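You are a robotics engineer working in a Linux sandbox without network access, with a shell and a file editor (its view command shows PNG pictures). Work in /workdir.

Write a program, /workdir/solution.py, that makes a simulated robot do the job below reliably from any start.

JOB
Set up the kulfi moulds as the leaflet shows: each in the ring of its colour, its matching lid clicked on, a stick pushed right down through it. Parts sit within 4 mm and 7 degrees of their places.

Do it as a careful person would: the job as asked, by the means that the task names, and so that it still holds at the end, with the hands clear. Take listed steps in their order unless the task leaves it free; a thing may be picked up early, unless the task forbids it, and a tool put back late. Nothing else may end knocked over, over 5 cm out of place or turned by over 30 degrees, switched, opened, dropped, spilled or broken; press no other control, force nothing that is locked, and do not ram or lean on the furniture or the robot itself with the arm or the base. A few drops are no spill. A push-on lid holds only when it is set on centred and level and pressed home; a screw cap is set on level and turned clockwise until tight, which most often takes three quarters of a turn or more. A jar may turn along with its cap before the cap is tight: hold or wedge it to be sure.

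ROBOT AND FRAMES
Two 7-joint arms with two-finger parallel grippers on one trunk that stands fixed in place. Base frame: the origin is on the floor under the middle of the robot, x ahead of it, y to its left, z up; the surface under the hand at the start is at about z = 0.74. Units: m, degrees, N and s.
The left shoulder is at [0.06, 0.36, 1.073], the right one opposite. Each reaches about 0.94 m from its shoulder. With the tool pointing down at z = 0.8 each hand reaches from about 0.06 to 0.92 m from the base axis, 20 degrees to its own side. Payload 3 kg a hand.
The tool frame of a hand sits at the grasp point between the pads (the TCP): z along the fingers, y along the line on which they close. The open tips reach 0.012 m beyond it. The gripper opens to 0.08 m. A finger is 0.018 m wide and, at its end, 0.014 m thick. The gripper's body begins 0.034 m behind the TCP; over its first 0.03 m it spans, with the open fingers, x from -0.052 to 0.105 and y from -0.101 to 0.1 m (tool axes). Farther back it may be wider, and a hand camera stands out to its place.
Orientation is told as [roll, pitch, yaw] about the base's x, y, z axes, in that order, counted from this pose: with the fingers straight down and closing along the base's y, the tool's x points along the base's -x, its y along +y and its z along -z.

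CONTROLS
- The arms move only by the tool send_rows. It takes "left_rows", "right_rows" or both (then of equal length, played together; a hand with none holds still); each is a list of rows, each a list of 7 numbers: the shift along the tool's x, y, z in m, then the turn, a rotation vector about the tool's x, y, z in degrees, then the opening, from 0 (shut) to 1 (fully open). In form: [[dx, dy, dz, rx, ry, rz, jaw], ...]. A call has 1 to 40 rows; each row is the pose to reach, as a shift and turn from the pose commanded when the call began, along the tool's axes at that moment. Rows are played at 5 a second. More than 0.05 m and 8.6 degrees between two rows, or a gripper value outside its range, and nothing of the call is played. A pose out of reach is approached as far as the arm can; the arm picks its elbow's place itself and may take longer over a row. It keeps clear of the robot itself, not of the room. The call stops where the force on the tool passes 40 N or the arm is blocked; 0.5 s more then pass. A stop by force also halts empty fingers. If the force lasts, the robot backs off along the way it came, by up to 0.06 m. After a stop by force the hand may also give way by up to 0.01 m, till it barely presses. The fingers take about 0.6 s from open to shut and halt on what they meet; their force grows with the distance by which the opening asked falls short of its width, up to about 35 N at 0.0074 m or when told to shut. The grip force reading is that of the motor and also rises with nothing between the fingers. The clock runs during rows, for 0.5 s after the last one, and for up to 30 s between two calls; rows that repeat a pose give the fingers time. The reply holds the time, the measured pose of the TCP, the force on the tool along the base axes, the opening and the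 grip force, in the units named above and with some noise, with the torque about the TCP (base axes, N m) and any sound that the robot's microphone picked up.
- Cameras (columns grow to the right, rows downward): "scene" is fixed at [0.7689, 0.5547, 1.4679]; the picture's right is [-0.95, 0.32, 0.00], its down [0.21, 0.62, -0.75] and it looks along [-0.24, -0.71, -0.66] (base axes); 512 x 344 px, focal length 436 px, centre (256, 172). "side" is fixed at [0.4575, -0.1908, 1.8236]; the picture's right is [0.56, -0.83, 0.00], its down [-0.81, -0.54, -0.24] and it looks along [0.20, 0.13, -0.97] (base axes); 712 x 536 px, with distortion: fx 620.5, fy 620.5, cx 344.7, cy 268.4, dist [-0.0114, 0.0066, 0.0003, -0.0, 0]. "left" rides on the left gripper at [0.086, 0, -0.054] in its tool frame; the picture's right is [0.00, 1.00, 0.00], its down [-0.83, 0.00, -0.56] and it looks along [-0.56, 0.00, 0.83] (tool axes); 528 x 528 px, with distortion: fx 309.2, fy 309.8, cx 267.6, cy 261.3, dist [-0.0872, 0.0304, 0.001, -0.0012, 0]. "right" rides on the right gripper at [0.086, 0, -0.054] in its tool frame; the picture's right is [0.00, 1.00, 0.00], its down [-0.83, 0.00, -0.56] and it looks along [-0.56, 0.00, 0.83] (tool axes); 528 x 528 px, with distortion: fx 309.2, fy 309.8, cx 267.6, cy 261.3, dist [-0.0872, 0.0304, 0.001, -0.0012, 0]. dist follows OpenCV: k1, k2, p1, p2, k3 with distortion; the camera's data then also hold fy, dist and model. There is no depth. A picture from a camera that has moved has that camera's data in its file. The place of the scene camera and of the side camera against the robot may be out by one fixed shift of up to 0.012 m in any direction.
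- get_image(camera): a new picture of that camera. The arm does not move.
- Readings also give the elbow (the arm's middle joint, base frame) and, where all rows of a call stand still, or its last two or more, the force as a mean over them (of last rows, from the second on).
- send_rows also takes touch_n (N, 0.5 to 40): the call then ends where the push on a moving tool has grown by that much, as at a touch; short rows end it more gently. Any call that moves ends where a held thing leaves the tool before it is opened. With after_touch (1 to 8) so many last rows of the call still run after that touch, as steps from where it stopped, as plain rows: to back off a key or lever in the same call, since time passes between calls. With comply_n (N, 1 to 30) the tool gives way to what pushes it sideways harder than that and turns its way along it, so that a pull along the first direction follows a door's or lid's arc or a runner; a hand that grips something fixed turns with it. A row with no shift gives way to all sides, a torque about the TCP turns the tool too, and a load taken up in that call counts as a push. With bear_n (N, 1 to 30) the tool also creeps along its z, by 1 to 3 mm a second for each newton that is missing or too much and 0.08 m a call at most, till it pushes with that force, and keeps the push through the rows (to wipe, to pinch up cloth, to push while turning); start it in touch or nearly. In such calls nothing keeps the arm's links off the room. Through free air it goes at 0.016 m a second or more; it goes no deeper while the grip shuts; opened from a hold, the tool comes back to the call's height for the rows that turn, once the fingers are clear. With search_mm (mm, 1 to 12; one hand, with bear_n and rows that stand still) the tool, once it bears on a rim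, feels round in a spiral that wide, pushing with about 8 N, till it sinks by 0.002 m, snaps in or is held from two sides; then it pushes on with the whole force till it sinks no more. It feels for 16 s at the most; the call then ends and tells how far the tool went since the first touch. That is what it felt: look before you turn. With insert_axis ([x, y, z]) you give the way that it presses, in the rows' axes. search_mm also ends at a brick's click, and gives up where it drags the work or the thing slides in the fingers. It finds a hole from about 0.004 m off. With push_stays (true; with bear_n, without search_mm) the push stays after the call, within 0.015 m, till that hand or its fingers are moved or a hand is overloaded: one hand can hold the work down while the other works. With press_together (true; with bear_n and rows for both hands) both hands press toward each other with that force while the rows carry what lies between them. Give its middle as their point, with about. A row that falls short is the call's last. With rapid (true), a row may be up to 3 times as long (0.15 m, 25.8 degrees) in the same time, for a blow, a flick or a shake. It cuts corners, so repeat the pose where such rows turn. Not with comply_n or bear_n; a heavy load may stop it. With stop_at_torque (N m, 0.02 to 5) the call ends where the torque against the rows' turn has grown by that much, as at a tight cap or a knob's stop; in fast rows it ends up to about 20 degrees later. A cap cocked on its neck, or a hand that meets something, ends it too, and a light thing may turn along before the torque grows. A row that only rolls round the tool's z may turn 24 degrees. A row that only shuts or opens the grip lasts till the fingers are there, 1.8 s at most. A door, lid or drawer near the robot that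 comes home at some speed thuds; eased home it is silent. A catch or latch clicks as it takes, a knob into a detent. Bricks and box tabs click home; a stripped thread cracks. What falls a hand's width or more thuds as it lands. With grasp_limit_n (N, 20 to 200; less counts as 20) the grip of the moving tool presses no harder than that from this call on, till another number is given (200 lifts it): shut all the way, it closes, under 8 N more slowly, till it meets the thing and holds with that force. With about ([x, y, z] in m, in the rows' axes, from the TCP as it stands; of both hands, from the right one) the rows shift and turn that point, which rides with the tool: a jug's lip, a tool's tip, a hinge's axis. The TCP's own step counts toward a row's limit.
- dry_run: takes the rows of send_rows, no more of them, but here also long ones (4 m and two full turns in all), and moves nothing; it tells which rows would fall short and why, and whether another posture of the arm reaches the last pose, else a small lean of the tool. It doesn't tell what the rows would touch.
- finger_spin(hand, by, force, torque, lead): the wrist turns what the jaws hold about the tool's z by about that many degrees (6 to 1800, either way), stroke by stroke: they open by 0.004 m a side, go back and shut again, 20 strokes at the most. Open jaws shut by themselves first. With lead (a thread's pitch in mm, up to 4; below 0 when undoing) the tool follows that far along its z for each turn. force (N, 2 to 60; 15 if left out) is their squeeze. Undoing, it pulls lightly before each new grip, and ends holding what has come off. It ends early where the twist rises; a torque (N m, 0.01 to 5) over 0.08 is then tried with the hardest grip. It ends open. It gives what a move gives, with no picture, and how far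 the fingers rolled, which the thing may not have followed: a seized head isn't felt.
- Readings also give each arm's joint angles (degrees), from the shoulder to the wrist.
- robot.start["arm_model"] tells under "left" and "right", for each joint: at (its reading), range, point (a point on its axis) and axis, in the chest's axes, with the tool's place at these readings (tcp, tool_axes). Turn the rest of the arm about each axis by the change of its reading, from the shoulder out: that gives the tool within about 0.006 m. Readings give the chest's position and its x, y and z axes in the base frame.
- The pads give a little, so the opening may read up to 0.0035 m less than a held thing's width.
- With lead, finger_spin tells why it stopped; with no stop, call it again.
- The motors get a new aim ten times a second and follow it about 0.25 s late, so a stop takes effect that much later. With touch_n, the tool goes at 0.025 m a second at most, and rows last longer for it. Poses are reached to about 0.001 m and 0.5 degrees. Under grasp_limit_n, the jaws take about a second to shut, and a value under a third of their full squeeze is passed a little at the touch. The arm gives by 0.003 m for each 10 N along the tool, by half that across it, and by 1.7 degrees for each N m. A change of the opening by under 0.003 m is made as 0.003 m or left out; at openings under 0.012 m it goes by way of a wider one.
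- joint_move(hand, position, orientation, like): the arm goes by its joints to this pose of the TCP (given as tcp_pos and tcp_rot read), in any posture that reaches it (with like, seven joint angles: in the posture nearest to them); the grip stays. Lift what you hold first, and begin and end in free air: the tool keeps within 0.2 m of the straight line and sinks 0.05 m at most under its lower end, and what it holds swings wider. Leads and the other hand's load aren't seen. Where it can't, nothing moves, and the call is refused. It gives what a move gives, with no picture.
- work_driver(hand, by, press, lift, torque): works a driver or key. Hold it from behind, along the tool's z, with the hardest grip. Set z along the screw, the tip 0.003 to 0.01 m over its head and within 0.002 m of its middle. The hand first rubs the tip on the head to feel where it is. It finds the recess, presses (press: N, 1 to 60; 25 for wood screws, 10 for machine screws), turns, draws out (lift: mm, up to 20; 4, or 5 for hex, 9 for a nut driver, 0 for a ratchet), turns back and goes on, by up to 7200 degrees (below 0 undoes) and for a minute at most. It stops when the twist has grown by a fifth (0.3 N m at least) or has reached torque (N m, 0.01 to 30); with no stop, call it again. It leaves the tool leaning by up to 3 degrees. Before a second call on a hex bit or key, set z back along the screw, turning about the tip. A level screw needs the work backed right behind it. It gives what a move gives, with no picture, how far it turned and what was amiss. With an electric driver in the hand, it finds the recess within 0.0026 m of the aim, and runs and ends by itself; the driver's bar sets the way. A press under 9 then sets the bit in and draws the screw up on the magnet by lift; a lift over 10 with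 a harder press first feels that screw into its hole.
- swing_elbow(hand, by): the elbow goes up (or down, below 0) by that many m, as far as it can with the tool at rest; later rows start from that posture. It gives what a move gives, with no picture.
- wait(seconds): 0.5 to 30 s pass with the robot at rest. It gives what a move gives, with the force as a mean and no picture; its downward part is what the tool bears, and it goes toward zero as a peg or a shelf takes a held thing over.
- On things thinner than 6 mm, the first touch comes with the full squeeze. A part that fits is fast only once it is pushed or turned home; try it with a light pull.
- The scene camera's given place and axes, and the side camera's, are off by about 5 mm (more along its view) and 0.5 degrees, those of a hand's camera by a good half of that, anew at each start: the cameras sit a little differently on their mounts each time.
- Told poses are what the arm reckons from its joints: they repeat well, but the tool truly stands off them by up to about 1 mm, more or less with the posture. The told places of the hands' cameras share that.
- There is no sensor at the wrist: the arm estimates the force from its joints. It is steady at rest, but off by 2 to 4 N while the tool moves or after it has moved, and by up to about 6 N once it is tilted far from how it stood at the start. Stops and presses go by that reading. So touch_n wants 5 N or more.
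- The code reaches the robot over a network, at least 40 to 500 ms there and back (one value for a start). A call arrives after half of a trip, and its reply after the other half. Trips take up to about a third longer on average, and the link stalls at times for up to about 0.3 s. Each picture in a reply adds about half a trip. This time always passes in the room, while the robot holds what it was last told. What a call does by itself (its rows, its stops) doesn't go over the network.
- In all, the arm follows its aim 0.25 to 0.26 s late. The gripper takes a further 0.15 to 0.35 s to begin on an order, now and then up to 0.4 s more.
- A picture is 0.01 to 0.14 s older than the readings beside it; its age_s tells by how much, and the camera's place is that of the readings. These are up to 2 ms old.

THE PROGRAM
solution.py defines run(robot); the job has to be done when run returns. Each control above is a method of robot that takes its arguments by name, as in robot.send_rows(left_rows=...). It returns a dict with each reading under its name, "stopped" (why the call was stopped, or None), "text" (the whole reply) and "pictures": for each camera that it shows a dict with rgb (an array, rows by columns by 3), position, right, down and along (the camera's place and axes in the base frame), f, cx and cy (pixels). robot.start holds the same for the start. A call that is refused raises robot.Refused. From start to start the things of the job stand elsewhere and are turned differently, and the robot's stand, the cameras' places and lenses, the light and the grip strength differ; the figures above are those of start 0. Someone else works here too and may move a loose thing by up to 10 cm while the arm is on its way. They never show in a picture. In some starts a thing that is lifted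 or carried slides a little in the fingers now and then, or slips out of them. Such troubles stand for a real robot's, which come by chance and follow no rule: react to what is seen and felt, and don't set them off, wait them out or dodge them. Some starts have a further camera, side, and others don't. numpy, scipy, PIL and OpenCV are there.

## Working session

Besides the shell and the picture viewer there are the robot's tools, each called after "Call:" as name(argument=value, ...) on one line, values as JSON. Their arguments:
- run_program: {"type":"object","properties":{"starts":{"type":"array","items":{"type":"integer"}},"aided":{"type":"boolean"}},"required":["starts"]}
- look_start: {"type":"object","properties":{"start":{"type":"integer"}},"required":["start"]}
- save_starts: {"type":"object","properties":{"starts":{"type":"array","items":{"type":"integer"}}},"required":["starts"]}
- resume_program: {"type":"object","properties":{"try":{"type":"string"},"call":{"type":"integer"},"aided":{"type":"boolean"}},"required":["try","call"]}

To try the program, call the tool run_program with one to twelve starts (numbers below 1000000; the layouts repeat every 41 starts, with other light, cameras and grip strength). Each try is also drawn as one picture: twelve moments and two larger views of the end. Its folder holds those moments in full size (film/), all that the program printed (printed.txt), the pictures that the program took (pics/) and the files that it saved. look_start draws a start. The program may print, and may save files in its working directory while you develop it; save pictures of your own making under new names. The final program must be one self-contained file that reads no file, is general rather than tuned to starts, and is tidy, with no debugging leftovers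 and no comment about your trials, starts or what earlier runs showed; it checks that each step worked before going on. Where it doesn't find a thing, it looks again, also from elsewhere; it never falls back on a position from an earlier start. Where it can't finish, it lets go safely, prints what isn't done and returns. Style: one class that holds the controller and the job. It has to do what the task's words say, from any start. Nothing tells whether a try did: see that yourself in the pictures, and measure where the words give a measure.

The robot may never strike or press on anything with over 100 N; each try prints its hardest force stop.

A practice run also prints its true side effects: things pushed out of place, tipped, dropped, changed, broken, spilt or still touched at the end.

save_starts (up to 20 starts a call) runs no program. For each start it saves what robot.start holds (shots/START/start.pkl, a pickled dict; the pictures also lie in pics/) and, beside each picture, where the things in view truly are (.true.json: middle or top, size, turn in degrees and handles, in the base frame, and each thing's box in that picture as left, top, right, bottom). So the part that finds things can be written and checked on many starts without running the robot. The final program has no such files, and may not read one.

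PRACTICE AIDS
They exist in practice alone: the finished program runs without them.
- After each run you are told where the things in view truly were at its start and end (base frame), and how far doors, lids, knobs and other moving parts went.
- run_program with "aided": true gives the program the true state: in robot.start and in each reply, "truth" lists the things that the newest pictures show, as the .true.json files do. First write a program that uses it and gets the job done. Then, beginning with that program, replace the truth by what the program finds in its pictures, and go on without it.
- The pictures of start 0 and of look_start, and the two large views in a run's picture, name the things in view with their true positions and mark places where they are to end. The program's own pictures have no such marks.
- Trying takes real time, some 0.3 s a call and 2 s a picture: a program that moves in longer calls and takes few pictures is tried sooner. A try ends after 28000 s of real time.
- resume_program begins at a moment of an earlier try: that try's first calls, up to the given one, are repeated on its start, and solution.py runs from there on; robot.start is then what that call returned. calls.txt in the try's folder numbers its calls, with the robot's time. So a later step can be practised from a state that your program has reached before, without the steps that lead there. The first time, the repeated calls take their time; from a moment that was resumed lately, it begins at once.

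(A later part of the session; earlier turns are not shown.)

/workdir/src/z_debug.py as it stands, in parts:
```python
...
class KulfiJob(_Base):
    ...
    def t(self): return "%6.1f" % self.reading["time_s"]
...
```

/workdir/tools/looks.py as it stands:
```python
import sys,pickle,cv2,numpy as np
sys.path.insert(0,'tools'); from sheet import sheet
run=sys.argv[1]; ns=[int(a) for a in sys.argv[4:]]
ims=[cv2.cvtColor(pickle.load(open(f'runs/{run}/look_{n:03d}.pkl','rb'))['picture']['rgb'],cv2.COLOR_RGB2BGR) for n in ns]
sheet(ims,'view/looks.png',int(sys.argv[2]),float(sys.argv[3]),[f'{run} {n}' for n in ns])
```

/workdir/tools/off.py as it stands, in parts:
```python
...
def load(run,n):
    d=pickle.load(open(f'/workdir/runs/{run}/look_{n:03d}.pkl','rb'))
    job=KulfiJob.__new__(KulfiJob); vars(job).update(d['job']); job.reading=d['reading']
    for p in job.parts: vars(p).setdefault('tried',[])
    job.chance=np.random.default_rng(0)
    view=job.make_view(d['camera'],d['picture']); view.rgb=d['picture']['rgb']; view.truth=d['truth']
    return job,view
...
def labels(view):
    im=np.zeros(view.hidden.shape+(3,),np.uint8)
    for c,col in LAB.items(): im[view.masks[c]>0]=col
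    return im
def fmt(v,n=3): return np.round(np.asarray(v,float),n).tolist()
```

Call:
run_program(starts=[46,47,48,49,50,51,52,53,54,55,56,57], aided=true)

```text
start 46: the program ran to its end; ended at 711 s after 421 calls; force stops 0; side effects: none; picture: runs/019_start46/film.png
truly, at the start (base frame, m): red mould middle [0.782, 0.148, 0.786], turned 88.0 degrees; bamboo stick middle [0.815, 0.09, 0.812], turned -90.0 degrees; yellow mould middle [0.634, 0.15, 0.786], turned -76.0 degrees; bamboo stick middle [0.815, 0.05, 0.812], turned -90.0 degrees; green mould middle [0.726, 0.315, 0.786], turned 119.0 degrees; bamboo stick middle [0.815, 0.01, 0.812], turned -90.0 degrees; blue mould middle [0.821, 0.257, 0.786], turned -49.0 degrees; bamboo stick middle [0.815, -0.03, 0.812], turned -90.0 degrees; pink mould middle [0.572, 0.321, 0.786], turned -144.0 degrees; bamboo stick middle [0.815, -0.07, 0.812], turned -90.0 degrees; purple mould middle [0.706, 0.18, 0.786], turned -90.0 degrees; bamboo stick middle [0.815, -0.11, 0.812], turned -90.0 degrees; red mould lid middle [0.616, -0.29, 0.761], turned -90.0 degrees; yellow mould lid middle [0.828, -0.165, 0.761], turned 34.0 degrees; green mould lid middle [0.706, -0.2, 0.761], turned -90.0 degrees; blue mould lid middle [0.615, -0.183, 0.761], turned -111.0 degrees
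truly, at the end (base frame, m): red mould middle [0.7, 0.058, 0.792], turned 66.0 degrees; bamboo stick middle [0.631, 0.059, 0.82], turned -102.0 degrees; yellow mould middle [0.7, -0.009, 0.792], turned -175.0 degrees; bamboo stick middle [0.632, -0.01, 0.82], turned -76.0 degrees; green mould middle [0.701, -0.077, 0.792], turned 85.0 degrees; bamboo stick middle [0.632, -0.077, 0.82], turned -104.0 degrees; blue mould middle [0.632, 0.058, 0.792], turned -79.0 degrees; bamboo stick middle [0.7, 0.058, 0.82], turned -94.0 degrees; pink mould middle [0.632, -0.01, 0.792], turned -170.0 degrees; bamboo stick middle [0.7, -0.009, 0.82], turned -94.0 degrees; purple mould middle [0.632, -0.077, 0.792], turned -101.0 degrees; bamboo stick middle [0.701, -0.077, 0.82], turned -103.0 degrees; red mould lid middle [0.7, 0.058, 0.834], turned -61.0 degrees; yellow mould lid middle [0.7, -0.009, 0.834], turned 112.0 degrees; green mould lid middle [0.701, -0.077, 0.834], turned -126.0 degrees; blue mould lid middle [0.632, 0.058, 0.834], turned -116.0 degrees
All six moulds are set up.

start 47: the program crashed; ended at 64 s after 30 calls; force stops 0; side effects: none; picture: runs/019_start47/film.png
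truly, at the start (base frame, m): red mould middle [0.732, 0.187, 0.786], turned 141.0 degrees; bamboo stick middle [0.765, 0.14, 0.812], turned -90.0 degrees; yellow mould middle [0.531, 0.246, 0.786], turned 115.0 degrees; bamboo stick middle [0.765, 0.1, 0.812], turned -90.0 degrees; green mould middle [0.656, 0.32, 0.786], turned -90.0 degrees; bamboo stick middle [0.765, 0.06, 0.812], turned -90.0 degrees; blue mould middle [0.73, 0.266, 0.786], turned 96.0 degrees; bamboo stick middle [0.765, 0.02, 0.812], turned -90.0 degrees; pink mould middle [0.549, 0.372, 0.786], turned 85.0 degrees; bamboo stick middle [0.765, -0.02, 0.812], turned -90.0 degrees; purple mould middle [0.647, 0.208, 0.786], turned -45.0 degrees; bamboo stick middle [0.765, -0.06, 0.812], turned -90.0 degrees; red mould lid middle [0.566, -0.24, 0.761], turned -90.0 degrees; yellow mould lid middle [0.786, -0.108, 0.761], turned -179.0 degrees; green mould lid middle [0.673, -0.118, 0.761], turned -84.0 degrees; blue mould lid middle [0.523, -0.139, 0.761], turned 12.0 degrees
truly, at the end (base frame, m): red mould middle [0.732, 0.187, 0.786], turned 141.0 degrees; bamboo stick middle [0.765, 0.14, 0.812], turned -90.0 degrees; yellow mould middle [0.531, 0.246, 0.786], turned 115.0 degrees; bamboo stick middle [0.765, 0.1, 0.812], turned -90.0 degrees; green mould middle [0.656, 0.32, 0.786], turned -90.0 degrees; bamboo stick middle [0.765, 0.06, 0.812], turned -90.0 degrees; blue mould middle [0.73, 0.266, 0.786], turned 96.0 degrees; bamboo stick middle [0.765, 0.02, 0.812], turned -90.0 degrees; pink mould middle [0.549, 0.372, 0.786], turned 85.0 degrees; bamboo stick middle [0.765, -0.02, 0.812], turned -90.0 degrees; purple mould middle [0.647, 0.208, 0.786], turned -45.0 degrees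; bamboo stick middle [0.765, -0.06, 0.812], turned -90.0 degrees; red mould lid middle [0.566, -0.24, 0.761], turned -90.0 degrees; yellow mould lid middle [0.786, -0.108, 0.761], turned -179.0 degrees; green mould lid middle [0.673, -0.118, 0.761], turned -84.0 degrees; blue mould lid middle [0.523, -0.139, 0.761], turned 12.0 degrees
Traceback (most recent call last):
  File "solution.py", line 1879, in run
    KulfiJob(robot).run()
    ~~~~~~~~~~~~~~~~~~~^^
  File "solution.py", line 2002, in run
    t = _time.time(); super().run(); _log(self.t(), "END", [p.name for p in self.parts if p.state != "set"], "%.0fs real" % (_time.time() - t))
                      ~~~~~~~~~~~^^
  File "solution.py", line 1870, in run
    self.set_up()
    ~~~~~~~~~~~^^
  File "solution.py", line 1860, in set_up
    self.attempt(self.advance, part)
    ~~~~~~~~~~~~^^^^^^^^^^^^^^^^^^^^
  File "solution.py", line 2000, in attempt
    return super().attempt(logged, *arguments)
           ~~~~~~~~~~~~~~~^^^^^^^^^^^^^^^^^^^^
  File "solution.py", line 1846, in attempt
    action(*arguments)
    ~~~~~~^^^^^^^^^^^^
  File "solution.py", line 1995, in logged
    try: action(*a)
         ~~~~~~^^^^
  File "solution.py", line 1829, in advance
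    self.search(part)
    ~~~~~~~~~~~^^^^^^
  File "solution.py", line 1961, in search
    try: super().search(part)
         ~~~~~~~~~~~~~~^^^^^^
  File "solution.py", line 1419, in search
    self.note_entered(views, part.ring)
    ~~~~~~~~~~~~~~~~~^^^^^^^^^^^^^^^^^^
  File "solution.py", line 1406, in note_entered
    if part.ring == ring and self.sits(views, part):
                             ~~~~~~~~~^^^^^^^^^^^^^
  File "solution.py", line 1973, in sits
    _log("SITS", part.name, ok, "support %.2f" % _last["support"], _r((part.foot - self.seat(part)) * 1000, 1), "lean %.1f" % lean(part.axis), self.err(part)); return ok
                                                                       ~~~~~~~~~~^~~~~~~~~~~~~~~~~
TypeError: unsupported operand type(s) for -: 'NoneType' and 'float'

start 48: the program ran to its end; ended at 765 s after 421 calls; force stops 0; side effects: none; picture: runs/019_start48/film.png
truly, at the start (base frame, m): red mould middle [0.746, 0.23, 0.786], turned -90.0 degrees; bamboo stick middle [0.765, 0.14, 0.812], turned -90.0 degrees; yellow mould middle [0.522, 0.241, 0.786], turned -117.0 degrees; bamboo stick middle [0.765, 0.1, 0.812], turned -90.0 degrees; green mould middle [0.667, 0.33, 0.786], turned -41.0 degrees; bamboo stick middle [0.765, 0.06, 0.812], turned -90.0 degrees; blue mould middle [0.778, 0.365, 0.786], turned -65.0 degrees; bamboo stick middle [0.765, 0.02, 0.812], turned -90.0 degrees; pink mould middle [0.564, 0.338, 0.786], turned 31.0 degrees; bamboo stick middle [0.765, -0.02, 0.812], turned -90.0 degrees; purple mould middle [0.639, 0.231, 0.786], turned -168.0 degrees; bamboo stick middle [0.765, -0.06, 0.812], turned -90.0 degrees; red mould lid middle [0.537, -0.246, 0.761], turned 46.0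 degrees; yellow mould lid middle [0.786, -0.133, 0.761], turned 48.0 degrees; green mould lid middle [0.646, -0.132, 0.761], turned 76.0 degrees; blue mould lid middle [0.53, -0.155, 0.761], turned -92.0 degrees
truly, at the end (base frame, m): red mould middle [0.651, 0.109, 0.792], turned -109.0 degrees; bamboo stick middle [0.583, 0.108, 0.82], turned -92.0 degrees; yellow mould middle [0.651, 0.041, 0.792], turned -135.0 degrees; bamboo stick middle [0.583, 0.039, 0.82], turned -66.0 degrees; green mould middle [0.65, -0.028, 0.792], turned -72.0 degrees; bamboo stick middle [0.583, -0.028, 0.82], turned -76.0 degrees; blue mould middle [0.584, 0.108, 0.792], turned -104.0 degrees; bamboo stick middle [0.651, 0.109, 0.82], turned -93.0 degrees; pink mould middle [0.583, 0.039, 0.792], turned -15.0 degrees; bamboo stick middle [0.651, 0.041, 0.82], turned -104.0 degrees; purple mould middle [0.583, -0.028, 0.792], turned -178.0 degrees; bamboo stick middle [0.65, -0.027, 0.82], turned -114.0 degrees; red mould lid middle [0.651, 0.109, 0.834], turned 66.0 degrees; yellow mould lid middle [0.651, 0.041, 0.834], turned 108.0 degrees; green mould lid middle [0.65, -0.028, 0.834], turned 25.0 degrees; blue mould lid middle [0.584, 0.108, 0.834], turned -80.0 degrees
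All six moulds are set up.

start 49: the program ran to its end; ended at 655 s after 433 calls; force stops 0; side effects: none; picture: runs/019_start49/film.png
truly, at the start (base frame, m): red mould middle [0.846, 0.049, 0.786], turned -177.0 degrees; bamboo stick middle [0.815, -0.01, 0.812], turned -90.0 degrees; yellow mould middle [0.616, 0.08, 0.786], turned -90.0 degrees; bamboo stick middle [0.815, -0.05, 0.812], turned -90.0 degrees; green mould middle [0.696, 0.224, 0.786], turned 119.0 degrees; bamboo stick middle [0.815, -0.09, 0.812], turned -90.0 degrees; blue mould middle [0.825, 0.173, 0.786], turned 79.0 degrees; bamboo stick middle [0.815, -0.13, 0.812], turned -90.0 degrees; pink mould middle [0.592, 0.173, 0.786], turned -14.0 degrees; bamboo stick middle [0.815, -0.17, 0.812], turned -90.0 degrees; purple mould middle [0.726, 0.097, 0.786], turned 8.0 degrees; bamboo stick middle [0.815, -0.21, 0.812], turned -90.0 degrees; red mould lid middle [0.571, -0.375, 0.761], turned 149.0 degrees; yellow mould lid middle [0.778, -0.294, 0.761], turned -30.0 degrees; green mould lid middle [0.706, -0.3, 0.761], turned -90.0 degrees; blue mould lid middle [0.616, -0.3, 0.761], turned -90.0 degrees
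truly, at the end (base frame, m): red mould middle [0.701, -0.043, 0.792], turned -164.0 degrees; bamboo stick middle [0.632, -0.042, 0.82], turned -81.0 degrees; yellow mould middle [0.7, -0.11, 0.792], turned -103.0 degrees; bamboo stick middle [0.632, -0.11, 0.82], turned -94.0 degrees; green mould middle [0.7, -0.178, 0.792], turned 87.0 degrees; bamboo stick middle [0.631, -0.177, 0.82], turned -112.0 degrees; blue mould middle [0.632, -0.042, 0.792], turned 60.0 degrees; bamboo stick middle [0.701, -0.043, 0.82], turned -101.0 degrees; pink mould middle [0.632, -0.11, 0.792], turned -32.0 degrees; bamboo stick middle [0.7, -0.11, 0.82], turned -124.0 degrees; purple mould middle [0.632, -0.177, 0.792], turned -16.0 degrees; bamboo stick middle [0.7, -0.178, 0.82], turned -124.0 degrees; red mould lid middle [0.701, -0.043, 0.834], turned -165.0 degrees; yellow mould lid middle [0.7, -0.11, 0.834], turned -62.0 degrees; green mould lid middle [0.7, -0.178, 0.834], turned -122.0 degrees; blue mould lid middle [0.632, -0.042, 0.834], turned -90.0 degrees
All six moulds are set up.

start 50: the program ran to its end; ended at 654 s after 426 calls; force stops 0; side effects: none; picture: runs/019_start50/film.png
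truly, at the start (base frame, m): red mould middle [0.783, 0.089, 0.786], turned -118.0 degrees; bamboo stick middle [0.765, 0.04, 0.812], turned -90.0 degrees; yellow mould middle [0.528, 0.123, 0.786], turned -61.0 degrees; bamboo stick middle [0.765, 0.0, 0.812], turned -90.0 degrees; green mould middle [0.677, 0.27, 0.786], turned 171.0 degrees; bamboo stick middle [0.765, -0.04, 0.812], turned -90.0 degrees; blue mould middle [0.805, 0.281, 0.786], turned 119.0 degrees; bamboo stick middle [0.765, -0.08, 0.812], turned -90.0 degrees; pink mould middle [0.523, 0.205, 0.786], turned 176.0 degrees; bamboo stick middle [0.765, -0.12, 0.812], turned -90.0 degrees; purple mould middle [0.661, 0.187, 0.786], turned 126.0 degrees; bamboo stick middle [0.765, -0.16, 0.812], turned -90.0 degrees; red mould lid middle [0.566, -0.34, 0.761], turned -90.0 degrees; yellow mould lid middle [0.756, -0.221, 0.761], turned 63.0 degrees; green mould lid middle [0.656, -0.25, 0.761], turned -90.0 degrees; blue mould lid middle [0.526, -0.273, 0.761], turned -83.0 degrees
truly, at the end (base frame, m): red mould middle [0.651, 0.009, 0.792], turned 173.0 degrees; bamboo stick middle [0.582, 0.008, 0.82], turned -102.0 degrees; yellow mould middle [0.651, -0.059, 0.792], turned -60.0 degrees; bamboo stick middle [0.582, -0.059, 0.82], turned -114.0 degrees; green mould middle [0.651, -0.127, 0.792], turned 109.0 degrees; bamboo stick middle [0.583, -0.128, 0.82], turned -114.0 degrees; blue mould middle [0.582, 0.008, 0.792], turned 87.0 degrees; bamboo stick middle [0.651, 0.009, 0.82], turned -114.0 degrees; pink mould middle [0.582, -0.059, 0.792], turned 157.0 degrees; bamboo stick middle [0.651, -0.059, 0.82], turned -114.0 degrees; purple mould middle [0.583, -0.128, 0.792],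 turned 106.0 degrees; bamboo stick middle [0.651, -0.127, 0.82], turned -124.0 degrees; red mould lid middle [0.651, 0.009, 0.834], turned -49.0 degrees; yellow mould lid middle [0.651, -0.059, 0.834], turned 63.0 degrees; green mould lid middle [0.651, -0.127, 0.834], turned -75.0 degrees; blue mould lid middle [0.582, 0.008, 0.834], turned -54.0 degrees
All six moulds are set up.

start 51: the program ran to its end; ended at 813 s after 431 calls; force stops 0; side effects: none; picture: runs/019_start51/film.png
truly, at the start (base frame, m): red mould middle [0.796, 0.095, 0.786], turned -142.0 degrees; bamboo stick middle [0.815, 0.04, 0.812], turned -90.0 degrees; yellow mould middle [0.583, 0.153, 0.786], turned -30.0 degrees; bamboo stick middle [0.815, 0.0, 0.812], turned -90.0 degrees; green mould middle [0.685, 0.179, 0.786], turned -2.0 degrees; bamboo stick middle [0.815, -0.04, 0.812], turned -90.0 degrees; blue mould middle [0.853, 0.282, 0.786], turned 80.0 degrees; bamboo stick middle [0.815, -0.08, 0.812], turned -90.0 degrees; pink mould middle [0.599, 0.263, 0.786], turned 139.0 degrees; bamboo stick middle [0.815, -0.12, 0.812], turned -90.0 degrees; purple mould middle [0.698, 0.108, 0.786], turned 6.0 degrees; bamboo stick middle [0.815, -0.16, 0.812], turned -90.0 degrees; red mould lid middle [0.594, -0.347, 0.761], turned -122.0 degrees; yellow mould lid middle [0.816, -0.207, 0.761], turned 178.0 degrees; green mould lid middle [0.716, -0.217, 0.761], turned 127.0 degrees; blue mould lid middle [0.616, -0.25, 0.761], turned -90.0 degrees
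truly, at the end (base frame, m): red mould middle [0.7, 0.008, 0.792], turned -151.0 degrees; bamboo stick middle [0.632, 0.008, 0.82], turned -102.0 degrees; yellow mould middle [0.7, -0.06, 0.792], turned -51.0 degrees; bamboo stick middle [0.633, -0.06, 0.82], turned -94.0 degrees; green mould middle [0.701, -0.128, 0.792], turned -15.0 degrees; bamboo stick middle [0.632, -0.128, 0.82], turned -113.0 degrees; blue mould middle [0.632, 0.008, 0.792], turned 49.0 degrees; bamboo stick middle [0.7, 0.008, 0.82], turned -104.0 degrees; pink mould middle [0.633, -0.06, 0.792], turned 109.0 degrees; bamboo stick middle [0.7, -0.06, 0.82], turned -103.0 degrees; purple mould middle [0.632, -0.128, 0.792], turned 5.0 degrees; bamboo stick middle [0.701, -0.128, 0.82], turned -124.0 degrees; red mould lid middle [0.7, 0.008, 0.834], turned -90.0 degrees; yellow mould lid middle [0.7, -0.06, 0.834], turned -85.0 degrees; green mould lid middle [0.701, -0.128, 0.834], turned 53.0 degrees; blue mould lid middle [0.632, 0.008, 0.834], turned -90.0 degrees
All six moulds are set up.

start 52: the program ran to its end; ended at 652 s after 436 calls; force stops 0; side effects: none; picture: runs/019_start52/film.png
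truly, at the start (base frame, m): red mould middle [0.746, 0.18, 0.786], turned -90.0 degrees; bamboo stick middle [0.765, 0.09, 0.812], turned -90.0 degrees; yellow mould middle [0.554, 0.165, 0.786], turned 118.0 degrees; bamboo stick middle [0.765, 0.05, 0.812], turned -90.0 degrees; green mould middle [0.633, 0.314, 0.786], turned -44.0 degrees; bamboo stick middle [0.765, 0.01, 0.812], turned -90.0 degrees; blue mould middle [0.799, 0.312, 0.786], turned 132.0 degrees; bamboo stick middle [0.765, -0.03, 0.812], turned -90.0 degrees; pink mould middle [0.56, 0.338, 0.786], turned 71.0 degrees; bamboo stick middle [0.765, -0.07, 0.812], turned -90.0 degrees; purple mould middle [0.647, 0.208, 0.786], turned -59.0 degrees; bamboo stick middle [0.765, -0.11, 0.812], turned -90.0 degrees; red mould lid middle [0.533, -0.287, 0.761], turned 125.0 degrees; yellow mould lid middle [0.776, -0.2, 0.761], turned 99.0 degrees; green mould lid middle [0.656, -0.2, 0.761], turned -90.0 degrees; blue mould lid middle [0.566, -0.2, 0.761], turned -90.0 degrees
truly, at the end (base frame, m): red mould middle [0.65, 0.059, 0.792], turned -110.0 degrees; bamboo stick middle [0.583, 0.059, 0.82], turned -102.0 degrees; yellow mould middle [0.651, -0.01, 0.792], turned 122.0 degrees; bamboo stick middle [0.583, -0.01, 0.82], turned -76.0 degrees; green mould middle [0.651, -0.078, 0.792], turned -77.0 degrees; bamboo stick middle [0.582, -0.078, 0.82], turned -102.0 degrees; blue mould middle [0.583, 0.059, 0.792], turned 103.0 degrees; bamboo stick middle [0.651, 0.059, 0.82], turned -104.0 degrees; pink mould middle [0.583, -0.01, 0.792], turned 36.0 degrees; bamboo stick middle [0.651, -0.01, 0.82], turned -114.0 degrees; purple mould middle [0.583, -0.078, 0.792], turned -80.0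 degrees; bamboo stick middle [0.651, -0.078, 0.82], turned -114.0 degrees; red mould lid middle [0.65, 0.059, 0.834], turned 154.0 degrees; yellow mould lid middle [0.651, -0.01, 0.834], turned 108.0 degrees; green mould lid middle [0.651, -0.078, 0.834], turned -125.0 degrees; blue mould lid middle [0.583, 0.059, 0.834], turned -90.0 degrees
All six moulds are set up.

start 53: the program ran to its end; ended at 790 s after 424 calls; force stops 0; side effects: none; picture: runs/019_start53/film.png
truly, at the start (base frame, m): red mould middle [0.796, 0.13, 0.786], turned -90.0 degrees; bamboo stick middle [0.815, 0.04, 0.812], turned -90.0 degrees; yellow mould middle [0.639, 0.128, 0.786], turned 0.0 degrees; bamboo stick middle [0.815, 0.0, 0.812], turned -90.0 degrees; green mould middle [0.758, 0.284, 0.786], turned -73.0 degrees; bamboo stick middle [0.815, -0.04, 0.812], turned -90.0 degrees; blue mould middle [0.86, 0.284, 0.786], turned -86.0 degrees; bamboo stick middle [0.815, -0.08, 0.812], turned -90.0 degrees; pink mould middle [0.622, 0.273, 0.786], turned -107.0 degrees; bamboo stick middle [0.815, -0.12, 0.812], turned -90.0 degrees; purple mould middle [0.726, 0.21, 0.786], turned 140.0 degrees; bamboo stick middle [0.815, -0.16, 0.812], turned -90.0 degrees; red mould lid middle [0.58, -0.333, 0.761], turned -42.0 degrees; yellow mould lid middle [0.812, -0.217, 0.761], turned 99.0 degrees; green mould lid middle [0.706, -0.25, 0.761], turned -90.0 degrees; blue mould lid middle [0.613, -0.224, 0.761], turned -136.0 degrees
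truly, at the end (base frame, m): red mould middle [0.701, 0.008, 0.792], turned -113.0 degrees; bamboo stick middle [0.632, 0.009, 0.82], turned -102.0 degrees; yellow mould middle [0.701, -0.059, 0.792], turned -46.0 degrees; bamboo stick middle [0.633, -0.059, 0.82], turned -94.0 degrees; green mould middle [0.7, -0.129, 0.792], turned -136.0 degrees; bamboo stick middle [0.633, -0.127, 0.82], turned -114.0 degrees; blue mould middle [0.633, 0.009, 0.792], turned -115.0 degrees; bamboo stick middle [0.701, 0.008, 0.82], turned -104.0 degrees; pink mould middle [0.633, -0.059, 0.792], turned -137.0 degrees; bamboo stick middle [0.701, -0.06, 0.82], turned -102.0 degrees; purple mould middle [0.633, -0.127, 0.792], turned 121.0 degrees; bamboo stick middle [0.7, -0.129, 0.82], turned -124.0 degrees; red mould lid middle [0.701, 0.008, 0.834], turned -13.0 degrees; yellow mould lid middle [0.701, -0.059, 0.834], turned 89.0 degrees; green mould lid middle [0.7, -0.129, 0.834], turned -123.0 degrees; blue mould lid middle [0.633, 0.009, 0.834], turned -150.0 degrees
All six moulds are set up.

start 54: the program ran to its end; ended at 709 s after 433 calls; force stops 0; side effects: none; picture: runs/019_start54/film.png
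truly, at the start (base frame, m): red mould middle [0.789, 0.143, 0.786], turned -37.0 degrees; bamboo stick middle [0.815, 0.09, 0.812], turned -90.0 degrees; yellow mould middle [0.641, 0.155, 0.786], turned -72.0 degrees; bamboo stick middle [0.815, 0.05, 0.812], turned -90.0 degrees; green mould middle [0.772, 0.332, 0.786], turned 98.0 degrees; bamboo stick middle [0.815, 0.01, 0.812], turned -90.0 degrees; blue mould middle [0.842, 0.273, 0.786], turned 73.0 degrees; bamboo stick middle [0.815, -0.03, 0.812], turned -90.0 degrees; pink mould middle [0.638, 0.338, 0.786], turned 22.0 degrees; bamboo stick middle [0.815, -0.07, 0.812], turned -90.0 degrees; purple mould middle [0.687, 0.229, 0.786], turned 31.0 degrees; bamboo stick middle [0.815, -0.11, 0.812], turned -90.0 degrees; red mould lid middle [0.616, -0.29, 0.761], turned -90.0 degrees; yellow mould lid middle [0.822, -0.203, 0.761], turned -23.0 degrees; green mould lid middle [0.69, -0.2, 0.761], turned -13.0 degrees; blue mould lid middle [0.616, -0.2, 0.761], turned -90.0 degrees
truly, at the end (base frame, m): red mould middle [0.701, 0.058, 0.792], turned -57.0 degrees; bamboo stick middle [0.633, 0.059, 0.82], turned -102.0 degrees; yellow mould middle [0.701, -0.011, 0.792], turned -43.0 degrees; bamboo stick middle [0.632, -0.008, 0.82], turned -76.0 degrees; green mould middle [0.701, -0.077, 0.792], turned 71.0 degrees; bamboo stick middle [0.632, -0.078, 0.82], turned -114.0 degrees; blue mould middle [0.633, 0.059, 0.792], turned 42.0 degrees; bamboo stick middle [0.701, 0.058, 0.82], turned -94.0 degrees; pink mould middle [0.632, -0.009, 0.792], turned -16.0 degrees; bamboo stick middle [0.701, -0.011, 0.82], turned -104.0 degrees; purple mould middle [0.632, -0.078, 0.792], turned 12.0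 degrees; bamboo stick middle [0.701, -0.077, 0.82], turned -114.0 degrees; red mould lid middle [0.701, 0.058, 0.834], turned -71.0 degrees; yellow mould lid middle [0.701, -0.011, 0.834], turned 16.0 degrees; green mould lid middle [0.701, -0.077, 0.834], turned -38.0 degrees; blue mould lid middle [0.633, 0.059, 0.834], turned -90.0 degrees
All six moulds are set up.

start 55: the program crashed; ended at 62 s after 30 calls; force stops 0; side effects: none; picture: runs/019_start55/film.png
truly, at the start (base frame, m): red mould middle [0.735, 0.234, 0.786], turned -180.0 degrees; bamboo stick middle [0.765, 0.14, 0.812], turned -90.0 degrees; yellow mould middle [0.575, 0.205, 0.786], turned 54.0 degrees; bamboo stick middle [0.765, 0.1, 0.812], turned -90.0 degrees; green mould middle [0.652, 0.343, 0.786], turned -91.0 degrees; bamboo stick middle [0.765, 0.06, 0.812], turned -90.0 degrees; blue mould middle [0.806, 0.344, 0.786], turned -159.0 degrees; bamboo stick middle [0.765, 0.02, 0.812], turned -90.0 degrees; pink mould middle [0.562, 0.279, 0.786], turned -49.0 degrees; bamboo stick middle [0.765, -0.02, 0.812], turned -90.0 degrees; purple mould middle [0.656, 0.23, 0.786], turned -90.0 degrees; bamboo stick middle [0.765, -0.06, 0.812], turned -90.0 degrees; red mould lid middle [0.566, -0.24, 0.761], turned -90.0 degrees; yellow mould lid middle [0.763, -0.124, 0.761], turned -42.0 degrees; green mould lid middle [0.656, -0.15, 0.761], turned -90.0 degrees; blue mould lid middle [0.584, -0.155, 0.761], turned 120.0 degrees
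truly, at the end (base frame, m): red mould middle [0.735, 0.234, 0.786], turned -180.0 degrees; bamboo stick middle [0.765, 0.14, 0.812], turned -90.0 degrees; yellow mould middle [0.575, 0.205, 0.786], turned 54.0 degrees; bamboo stick middle [0.765, 0.1, 0.812], turned -90.0 degrees; green mould middle [0.652, 0.343, 0.786], turned -91.0 degrees; bamboo stick middle [0.765, 0.06, 0.812], turned -90.0 degrees; blue mould middle [0.806, 0.344, 0.786], turned -159.0 degrees; bamboo stick middle [0.765, 0.02, 0.812], turned -90.0 degrees; pink mould middle [0.562, 0.279, 0.786], turned -49.0 degrees; bamboo stick middle [0.765, -0.02, 0.812], turned -90.0 degrees; purple mould middle [0.656, 0.23, 0.786], turned -90.0 degrees; bamboo stick middle [0.765, -0.06, 0.812], turned -90.0 degrees; red mould lid middle [0.566, -0.24, 0.761], turned -90.0 degrees; yellow mould lid middle [0.763, -0.124, 0.761], turned -42.0 degrees; green mould lid middle [0.656, -0.15, 0.761], turned -90.0 degrees; blue mould lid middle [0.584, -0.155, 0.761], turned 120.0 degrees
Traceback (most recent call last):
  File "solution.py", line 1879, in run
    KulfiJob(robot).run()
    ~~~~~~~~~~~~~~~~~~~^^
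  File "solution.py", line 2002, in run
    t = _time.time(); super().run(); _log(self.t(), "END", [p.name for p in self.parts if p.state != "set"], "%.0fs real" % (_time.time() - t))
                      ~~~~~~~~~~~^^
  File "solution.py", line 1870, in run
    self.set_up()
    ~~~~~~~~~~~^^
  File "solution.py", line 1860, in set_up
    self.attempt(self.advance, part)
    ~~~~~~~~~~~~^^^^^^^^^^^^^^^^^^^^
  File "solution.py", line 2000, in attempt
    return super().attempt(logged, *arguments)
           ~~~~~~~~~~~~~~~^^^^^^^^^^^^^^^^^^^^
  File "solution.py", line 1846, in attempt
    action(*arguments)
    ~~~~~~^^^^^^^^^^^^
  File "solution.py", line 1995, in logged
    try: action(*a)
         ~~~~~~^^^^
  File "solution.py", line 1829, in advance
    self.search(part)
    ~~~~~~~~~~~^^^^^^
  File "solution.py", line 1961, in search
    try: super().search(part)
         ~~~~~~~~~~~~~~^^^^^^
  File "solution.py", line 1419, in search
    self.note_entered(views, part.ring)
    ~~~~~~~~~~~~~~~~~^^^^^^^^^^^^^^^^^^
  File "solution.py", line 1406, in note_entered
    if part.ring == ring and self.sits(views, part):
                             ~~~~~~~~~^^^^^^^^^^^^^
  File "solution.py", line 1973, in sits
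    _log("SITS", part.name, ok, "support %.2f" % _last["support"], _r((part.foot - self.seat(part)) * 1000, 1), "lean %.1f" % lean(part.axis), self.err(part)); return ok
                                                                       ~~~~~~~~~~^~~~~~~~~~~~~~~~~
TypeError: unsupported operand type(s) for -: 'NoneType' and 'float'

start 56: the program ran to its end; ended at 637 s after 423 calls; force stops 0; side effects: none; picture: runs/019_start56/film.png
truly, at the start (base frame, m): red mould middle [0.835, 0.181, 0.786], turned -159.0 degrees; bamboo stick middle [0.815, 0.09, 0.812], turned -90.0 degrees; yellow mould middle [0.608, 0.164, 0.786], turned 90.0 degrees; bamboo stick middle [0.815, 0.05, 0.812], turned -90.0 degrees; green mould middle [0.702, 0.297, 0.786], turned -120.0 degrees; bamboo stick middle [0.815, 0.01, 0.812], turned -90.0 degrees; blue mould middle [0.815, 0.266, 0.786], turned -86.0 degrees; bamboo stick middle [0.815, -0.03, 0.812], turned -90.0 degrees; pink mould middle [0.581, 0.334, 0.786], turned -11.0 degrees; bamboo stick middle [0.815, -0.07, 0.812], turned -90.0 degrees; purple mould middle [0.708, 0.152, 0.786], turned -118.0 degrees; bamboo stick middle [0.815, -0.11, 0.812], turned -90.0 degrees; red mould lid middle [0.581, -0.265, 0.761], turned -172.0 degrees; yellow mould lid middle [0.83, -0.162, 0.761], turned -164.0 degrees; green mould lid middle [0.706, -0.2, 0.761], turned -90.0 degrees; blue mould lid middle [0.616, -0.2, 0.761], turned -90.0 degrees
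truly, at the end (base frame, m): red mould middle [0.7, 0.059, 0.792], turned -161.0 degrees; bamboo stick middle [0.633, 0.059, 0.82], turned -102.0 degrees; yellow mould middle [0.701, -0.009, 0.792], turned 75.0 degrees; bamboo stick middle [0.633, -0.01, 0.82], turned -76.0 degrees; green mould middle [0.7, -0.077, 0.792], turned -151.0 degrees; bamboo stick middle [0.631, -0.077, 0.82], turned -102.0 degrees; blue mould middle [0.633, 0.059, 0.792], turned -115.0 degrees; bamboo stick middle [0.701, 0.059, 0.82], turned -99.0 degrees; pink mould middle [0.633, -0.01, 0.792], turned -42.0 degrees; bamboo stick middle [0.701, -0.009, 0.82], turned -104.0 degrees; purple mould middle [0.631, -0.077, 0.792], turned -108.0 degrees; bamboo stick middle [0.701, -0.077, 0.82], turned -101.0 degrees; red mould lid middle [0.7, 0.059, 0.834], turned -143.0 degrees; yellow mould lid middle [0.701, -0.009, 0.834], turned -81.0 degrees; green mould lid middle [0.7, -0.077, 0.834], turned -122.0 degrees; blue mould lid middle [0.633, 0.059, 0.834], turned -89.0 degrees
All six moulds are set up.

start 57: the program ran to its end; ended at 782 s after 473 calls; force stops 0; side effects: none; picture: runs/019_start57/film.png
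truly, at the start (base frame, m): red mould middle [0.79, 0.223, 0.786], turned 74.0 degrees; bamboo stick middle [0.765, 0.14, 0.812], turned -90.0 degrees; yellow mould middle [0.55, 0.242, 0.786], turned 149.0 degrees; bamboo stick middle [0.765, 0.1, 0.812], turned -90.0 degrees; green mould middle [0.639, 0.318, 0.786], turned -99.0 degrees; bamboo stick middle [0.765, 0.06, 0.812], turned -90.0 degrees; blue mould middle [0.81, 0.311, 0.786], turned 77.0 degrees; bamboo stick middle [0.765, 0.02, 0.812], turned -90.0 degrees; pink mould middle [0.523, 0.312, 0.786], turned -107.0 degrees; bamboo stick middle [0.765, -0.02, 0.812], turned -90.0 degrees; purple mould middle [0.676, 0.195, 0.786], turned 74.0 degrees; bamboo stick middle [0.765, -0.06, 0.812], turned -90.0 degrees; red mould lid middle [0.59, -0.286, 0.761], turned 88.0 degrees; yellow mould lid middle [0.72, -0.115, 0.761], turned -13.0 degrees; green mould lid middle [0.631, -0.129, 0.761], turned -174.0 degrees; blue mould lid middle [0.542, -0.141, 0.761], turned 75.0 degrees
truly, at the end (base frame, m): red mould middle [0.651, 0.108, 0.792], turned 12.0 degrees; bamboo stick middle [0.582, 0.108, 0.82], turned -92.0 degrees; yellow mould middle [0.651, 0.041, 0.792], turned -64.0 degrees; bamboo stick middle [0.583, 0.039, 0.82], turned -66.0 degrees; green mould middle [0.65, -0.028, 0.792], turned -133.0 degrees; bamboo stick middle [0.583, -0.028, 0.82], turned -76.0 degrees; blue mould middle [0.582, 0.108, 0.792], turned 46.0 degrees; bamboo stick middle [0.651, 0.108, 0.82], turned -104.0 degrees; pink mould middle [0.583, 0.039, 0.792], turned -138.0 degrees; bamboo stick middle [0.651, 0.041, 0.82], turned -103.0 degrees; purple mould middle [0.583, -0.028, 0.792], turned 94.0 degrees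; bamboo stick middle [0.651, -0.028, 0.82], turned -114.0 degrees; red mould lid middle [0.651, 0.108, 0.834], turned 126.0 degrees; yellow mould lid middle [0.651, 0.041, 0.834], turned 26.0 degrees; green mould lid middle [0.65, -0.028, 0.834], turned 138.0 degrees; blue mould lid middle [0.582, 0.108, 0.834], turned 95.0 degrees
Setback: the yellow ring's mould slipped out of the fingers
All six moulds are set up.
```

```bash
cd /workdir && sed -i 's/_r((part.foot - self.seat(part)) \* 1000, 1), "lean/None if part.foot is None else _r((part.foot - self.seat(part)) * 1000, 1), "lean/' src/z_debug.py; grep -H "SURVEY.*lost" runs/019_*/log.txt runs/01[146]_*/log.txt | cut -c1-150; grep SURVEY runs/019_start47/log.txt | cut -c1-150 | head -12; python3 tools/looks.py 019_start47 5 0.6 1 2 3 4 5 6 7 8 9 10
```

```text
runs/019_start47/log.txt:SURVEY red ring's lid lost None lean 0 az 0 
runs/019_start47/log.txt:SURVEY purple ring's lid lost None lean 0 az 0 
runs/019_start47/log.txt:SURVEY pink ring's lid lost None lean 0 az 0 
runs/019_start55/log.txt:SURVEY pink ring's mould lost None lean 0 az 0 
runs/011_start14/log.txt:SURVEY pink ring's mould lost None lean 0 az 0 
runs/014_start26/log.txt:SURVEY yellow ring's mould lost None lean 0 az 0 
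runs/014_start27/log.txt:SURVEY pink ring's mould lost None lean 0 az 0 
runs/014_start27/log.txt:SURVEY pink ring's lid lost None lean 0 az 0 
SURVEY green ring's mould loose [0.6552, 0.3217, 0.7865] lean 0 az 0 err [-0.8, 1.7, 0.5] true tilt 0
SURVEY yellow ring's mould loose [0.5298, 0.2472, 0.7865] lean 0 az 0 err [-1.2, 1.2, 0.5] true tilt 0
SURVEY red ring's mould loose [0.7317, 0.1879, 0.7865] lean 0 az 0 err [-0.3, 0.9, 0.5] true tilt 0
SURVEY purple ring's mould loose [0.6463, 0.209, 0.7865] lean 0 az 0 err [-0.7, 1.0, 0.5] true tilt 0
SURVEY pink ring's mould loose [0.5479, 0.3738, 0.7865] lean 0 az 0 err [-1.1, 1.8, 0.5] true tilt 0
SURVEY blue ring's mould loose [0.7294, 0.2668, 0.7865] lean 0 az 0 err [-0.6, 0.8, 0.5] true tilt 0
SURVEY green ring's lid loose [0.6726, -0.1181, 0.7617] lean 0 az 0 err [-0.4, -0.1, 0.7] true tilt 0
SURVEY yellow ring's lid loose [0.7859, -0.1079, 0.7617] lean 0 az 0 err [-0.1, 0.1, 0.7] true tilt 0
SURVEY red ring's lid lost None lean 0 az 0 
SURVEY purple ring's lid lost None lean 0 az 0 
SURVEY pink ring's lid lost None lean 0 az 0 
SURVEY blue ring's lid loose [0.5213, -0.1398, 0.7617] lean 0 az 0 err [-1.7, -0.8, 0.7] true tilt 0
```

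View /workdir/view/looks.png

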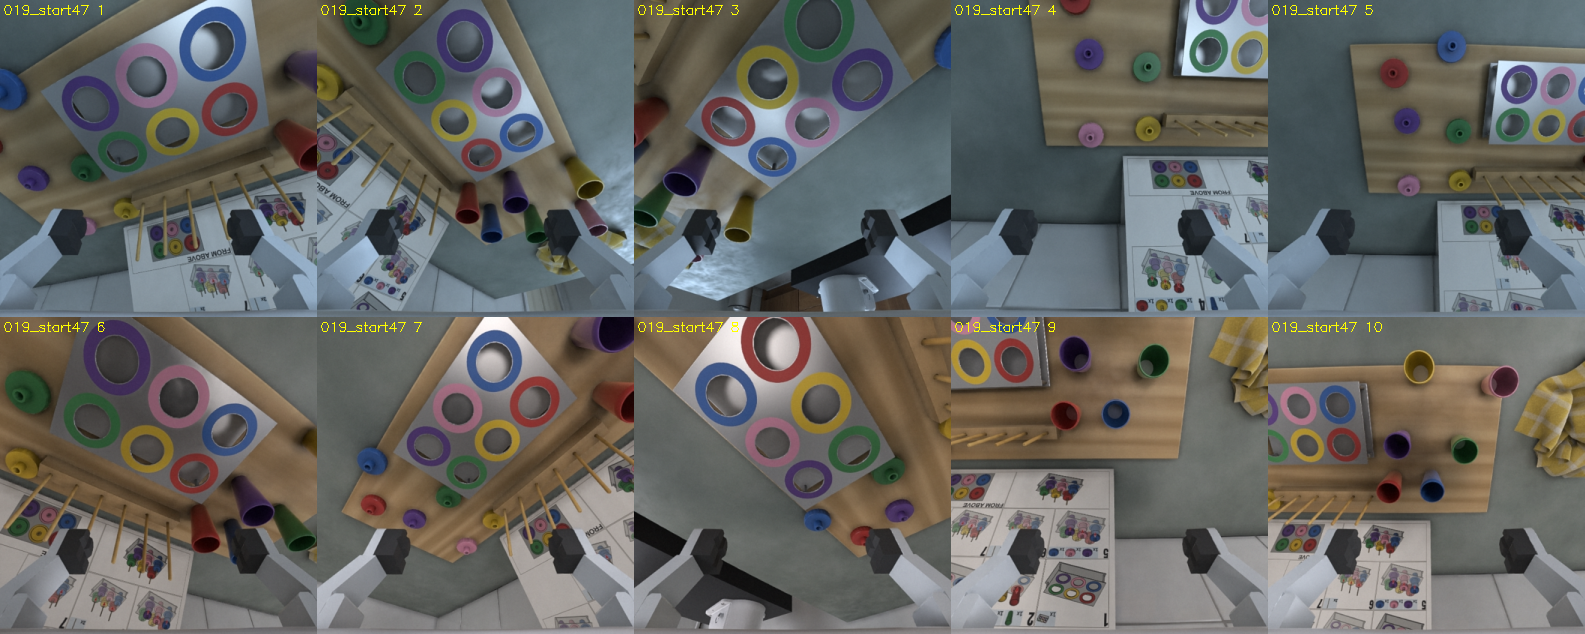

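```bash
cd /workdir && cat > /tmp/v.py <<'EOF'
exec(open('/workdir/tools/off.py').read())
ims=[]
for run,ns in (('019_start47',(1,4,5,7)),('019_start55',(2,6,9,10))):
    row=[];row2=[]
    for n in ns:
        job,v=load(run,n); print(run,n,{k:fmt(b,2) for k,b in job.balance.items()})
        im=np.clip(v.rgb*job.balance.get('left' if n>5 else 'right',1),0,255).astype(np.uint8)
        row.append(cv2.cvtColor(im,cv2.COLOR_RGB2BGR)); row2.append(labels(v))
    ims+= [np.hstack(row),np.hstack(row2)]
cv2.imwrite('/workdir/view/t.png',cv2.resize(np.vstack(ims),None,fx=0.7,fy=0.7,interpolation=cv2.INTER_AREA))
EOF
python3 /tmp/v.py
```

```text
019_start47 1 {'left': [1.02, 1.0, 0.96]}
019_start47 4 {'left': [1.02, 1.0, 0.96]}
019_start47 5 {'left': [1.02, 1.0, 0.96]}
019_start47 7 {'left': [1.02, 1.0, 0.96]}
019_start55 2 {'left': [0.93, 1.0, 1.08], 'right': [0.96, 1.0, 1.02]}
019_start55 6 {'left': [0.93, 1.0, 1.08], 'right': [0.96, 1.0, 1.02]}
019_start55 9 {'left': [0.93, 1.0, 1.08], 'right': [0.96, 1.0, 1.02]}
019_start55 10 {'left': [0.93, 1.0, 1.08], 'right': [0.96, 1.0, 1.02]}
```

View /workdir/view/t.png

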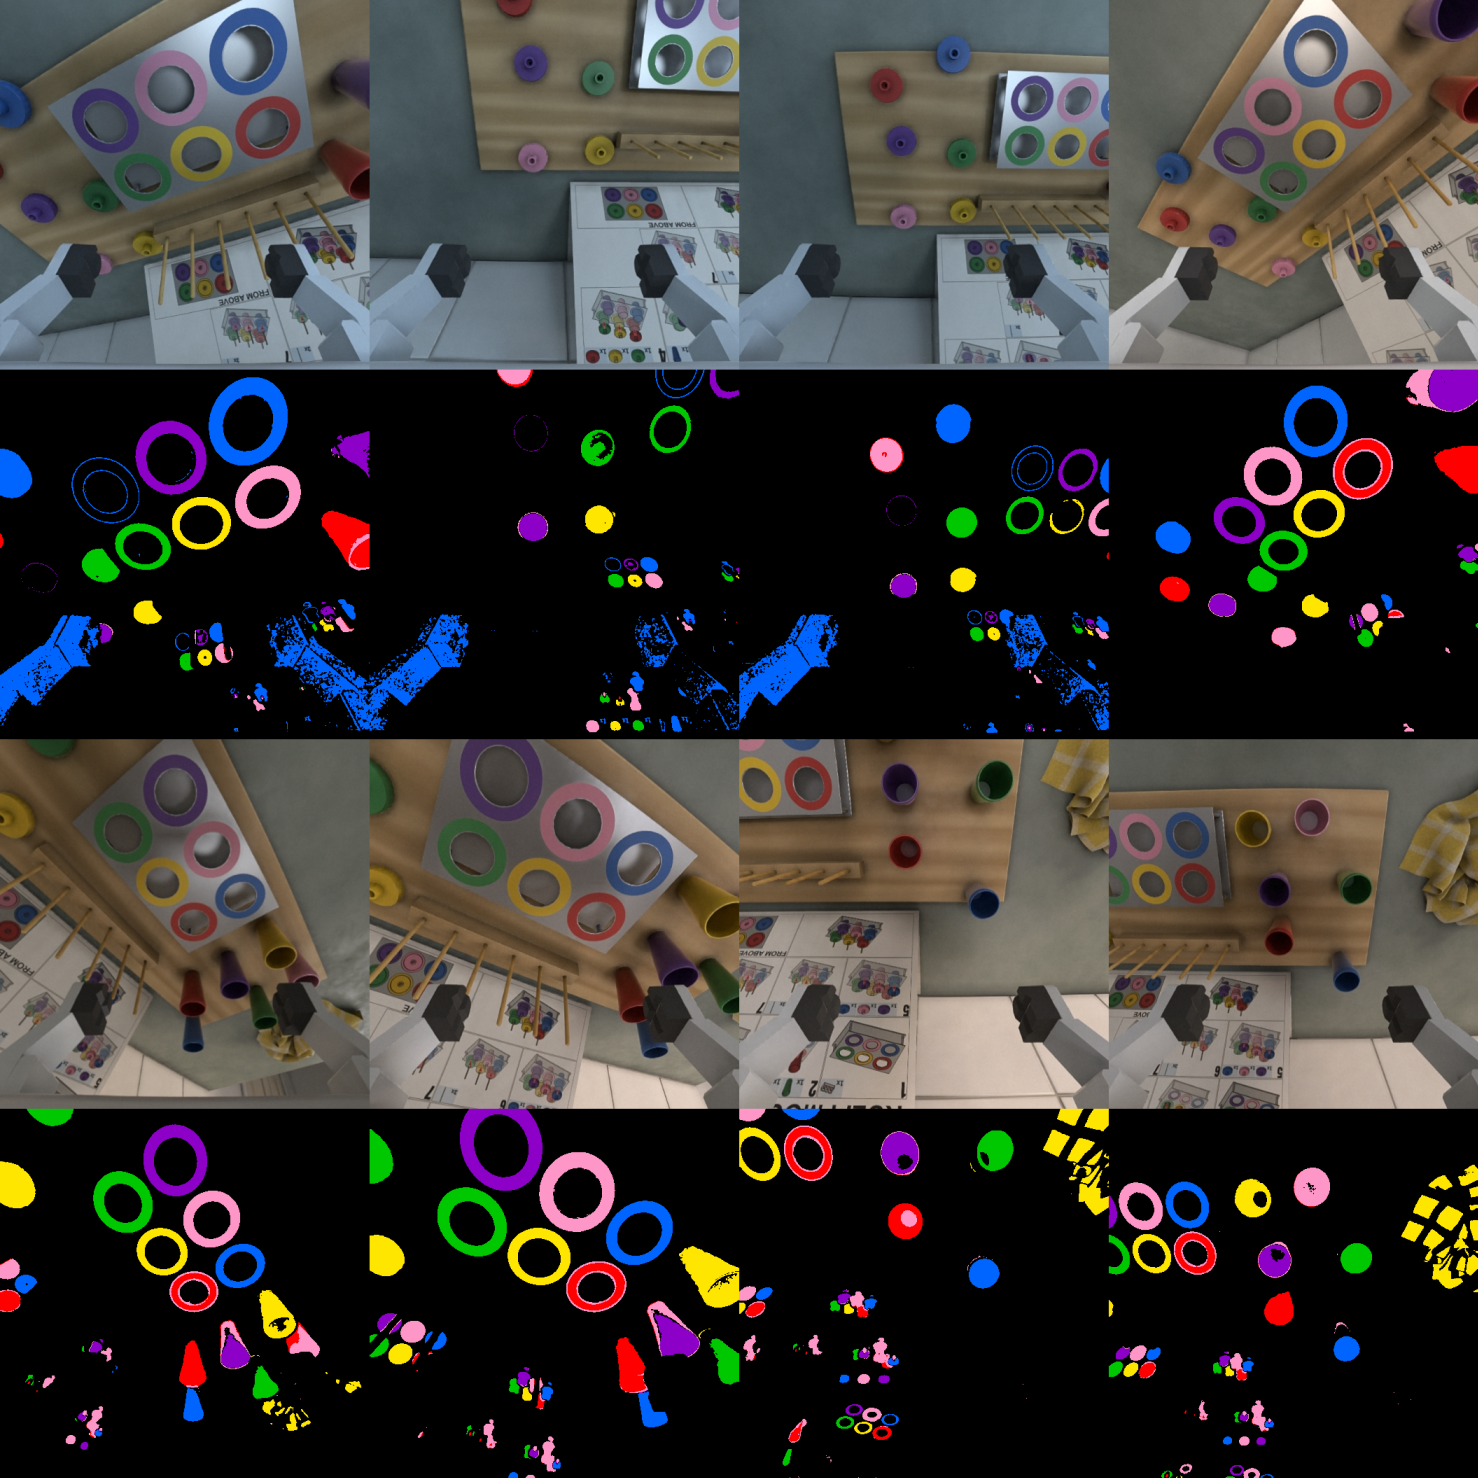

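Call:
save_starts(starts=[1000,1001,1002,1003,1004,1005,1006,1007,1008,1009,1010,1011,1012,1013,1014,1015,1016,1017,1018,1019])

```text
shots/1000: start.pkl, pics/000_scene.true.json, pics/000_right.true.json, pics/000_left.true.json, pics/000_side.true.json
shots/1001: start.pkl, pics/000_scene.true.json, pics/000_right.true.json, pics/000_left.true.json, pics/000_side.true.json
shots/1002: start.pkl, pics/000_scene.true.json, pics/000_right.true.json, pics/000_left.true.json, pics/000_side.true.json
shots/1003: start.pkl, pics/000_scene.true.json, pics/000_right.true.json, pics/000_left.true.json, pics/000_side.true.json
shots/1004: start.pkl, pics/000_scene.true.json, pics/000_right.true.json, pics/000_left.true.json, pics/000_side.true.json
shots/1005: start.pkl, pics/000_scene.true.json, pics/000_right.true.json, pics/000_left.true.json, pics/000_side.true.json
shots/1006: start.pkl, pics/000_scene.true.json, pics/000_right.true.json, pics/000_left.true.json, pics/000_side.true.json
shots/1007: start.pkl, pics/000_scene.true.json, pics/000_right.true.json, pics/000_left.true.json, pics/000_side.true.json
shots/1008: start.pkl, pics/000_scene.true.json, pics/000_right.true.json, pics/000_left.true.json, pics/000_side.true.json
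shots/1009: start.pkl, pics/000_scene.true.json, pics/000_right.true.json, pics/000_left.true.json, pics/000_side.true.json
shots/1010: start.pkl, pics/000_scene.true.json, pics/000_right.true.json, pics/000_left.true.json, pics/000_side.true.json
shots/1011: start.pkl, pics/000_scene.true.json, pics/000_right.true.json, pics/000_left.true.json, pics/000_side.true.json
shots/1012: start.pkl, pics/000_scene.true.json, pics/000_right.true.json, pics/000_left.true.json, pics/000_side.true.json
shots/1013: start.pkl, pics/000_scene.true.json, pics/000_right.true.json, pics/000_left.true.json, pics/000_side.true.json
shots/1014: start.pkl, pics/000_scene.true.json, pics/000_right.true.json, pics/000_left.true.json, pics/000_side.true.json
shots/1015: start.pkl, pics/000_scene.true.json, pics/000_right.true.json, pics/000_left.true.json, pics/000_side.true.json
shots/1016: start.pkl, pics/000_scene.true.json, pics/000_right.true.json, pics/000_left.true.json, pics/000_side.true.json
shots/1017: start.pkl, pics/000_scene.true.json, pics/000_right.true.json, pics/000_left.true.json, pics/000_side.true.json
shots/1018: start.pkl, pics/000_scene.true.json, pics/000_right.true.json, pics/000_left.true.json, pics/000_side.true.json
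shots/1019: start.pkl, pics/000_scene.true.json, pics/000_right.true.json, pics/000_left.true.json, pics/000_side.true.json
```

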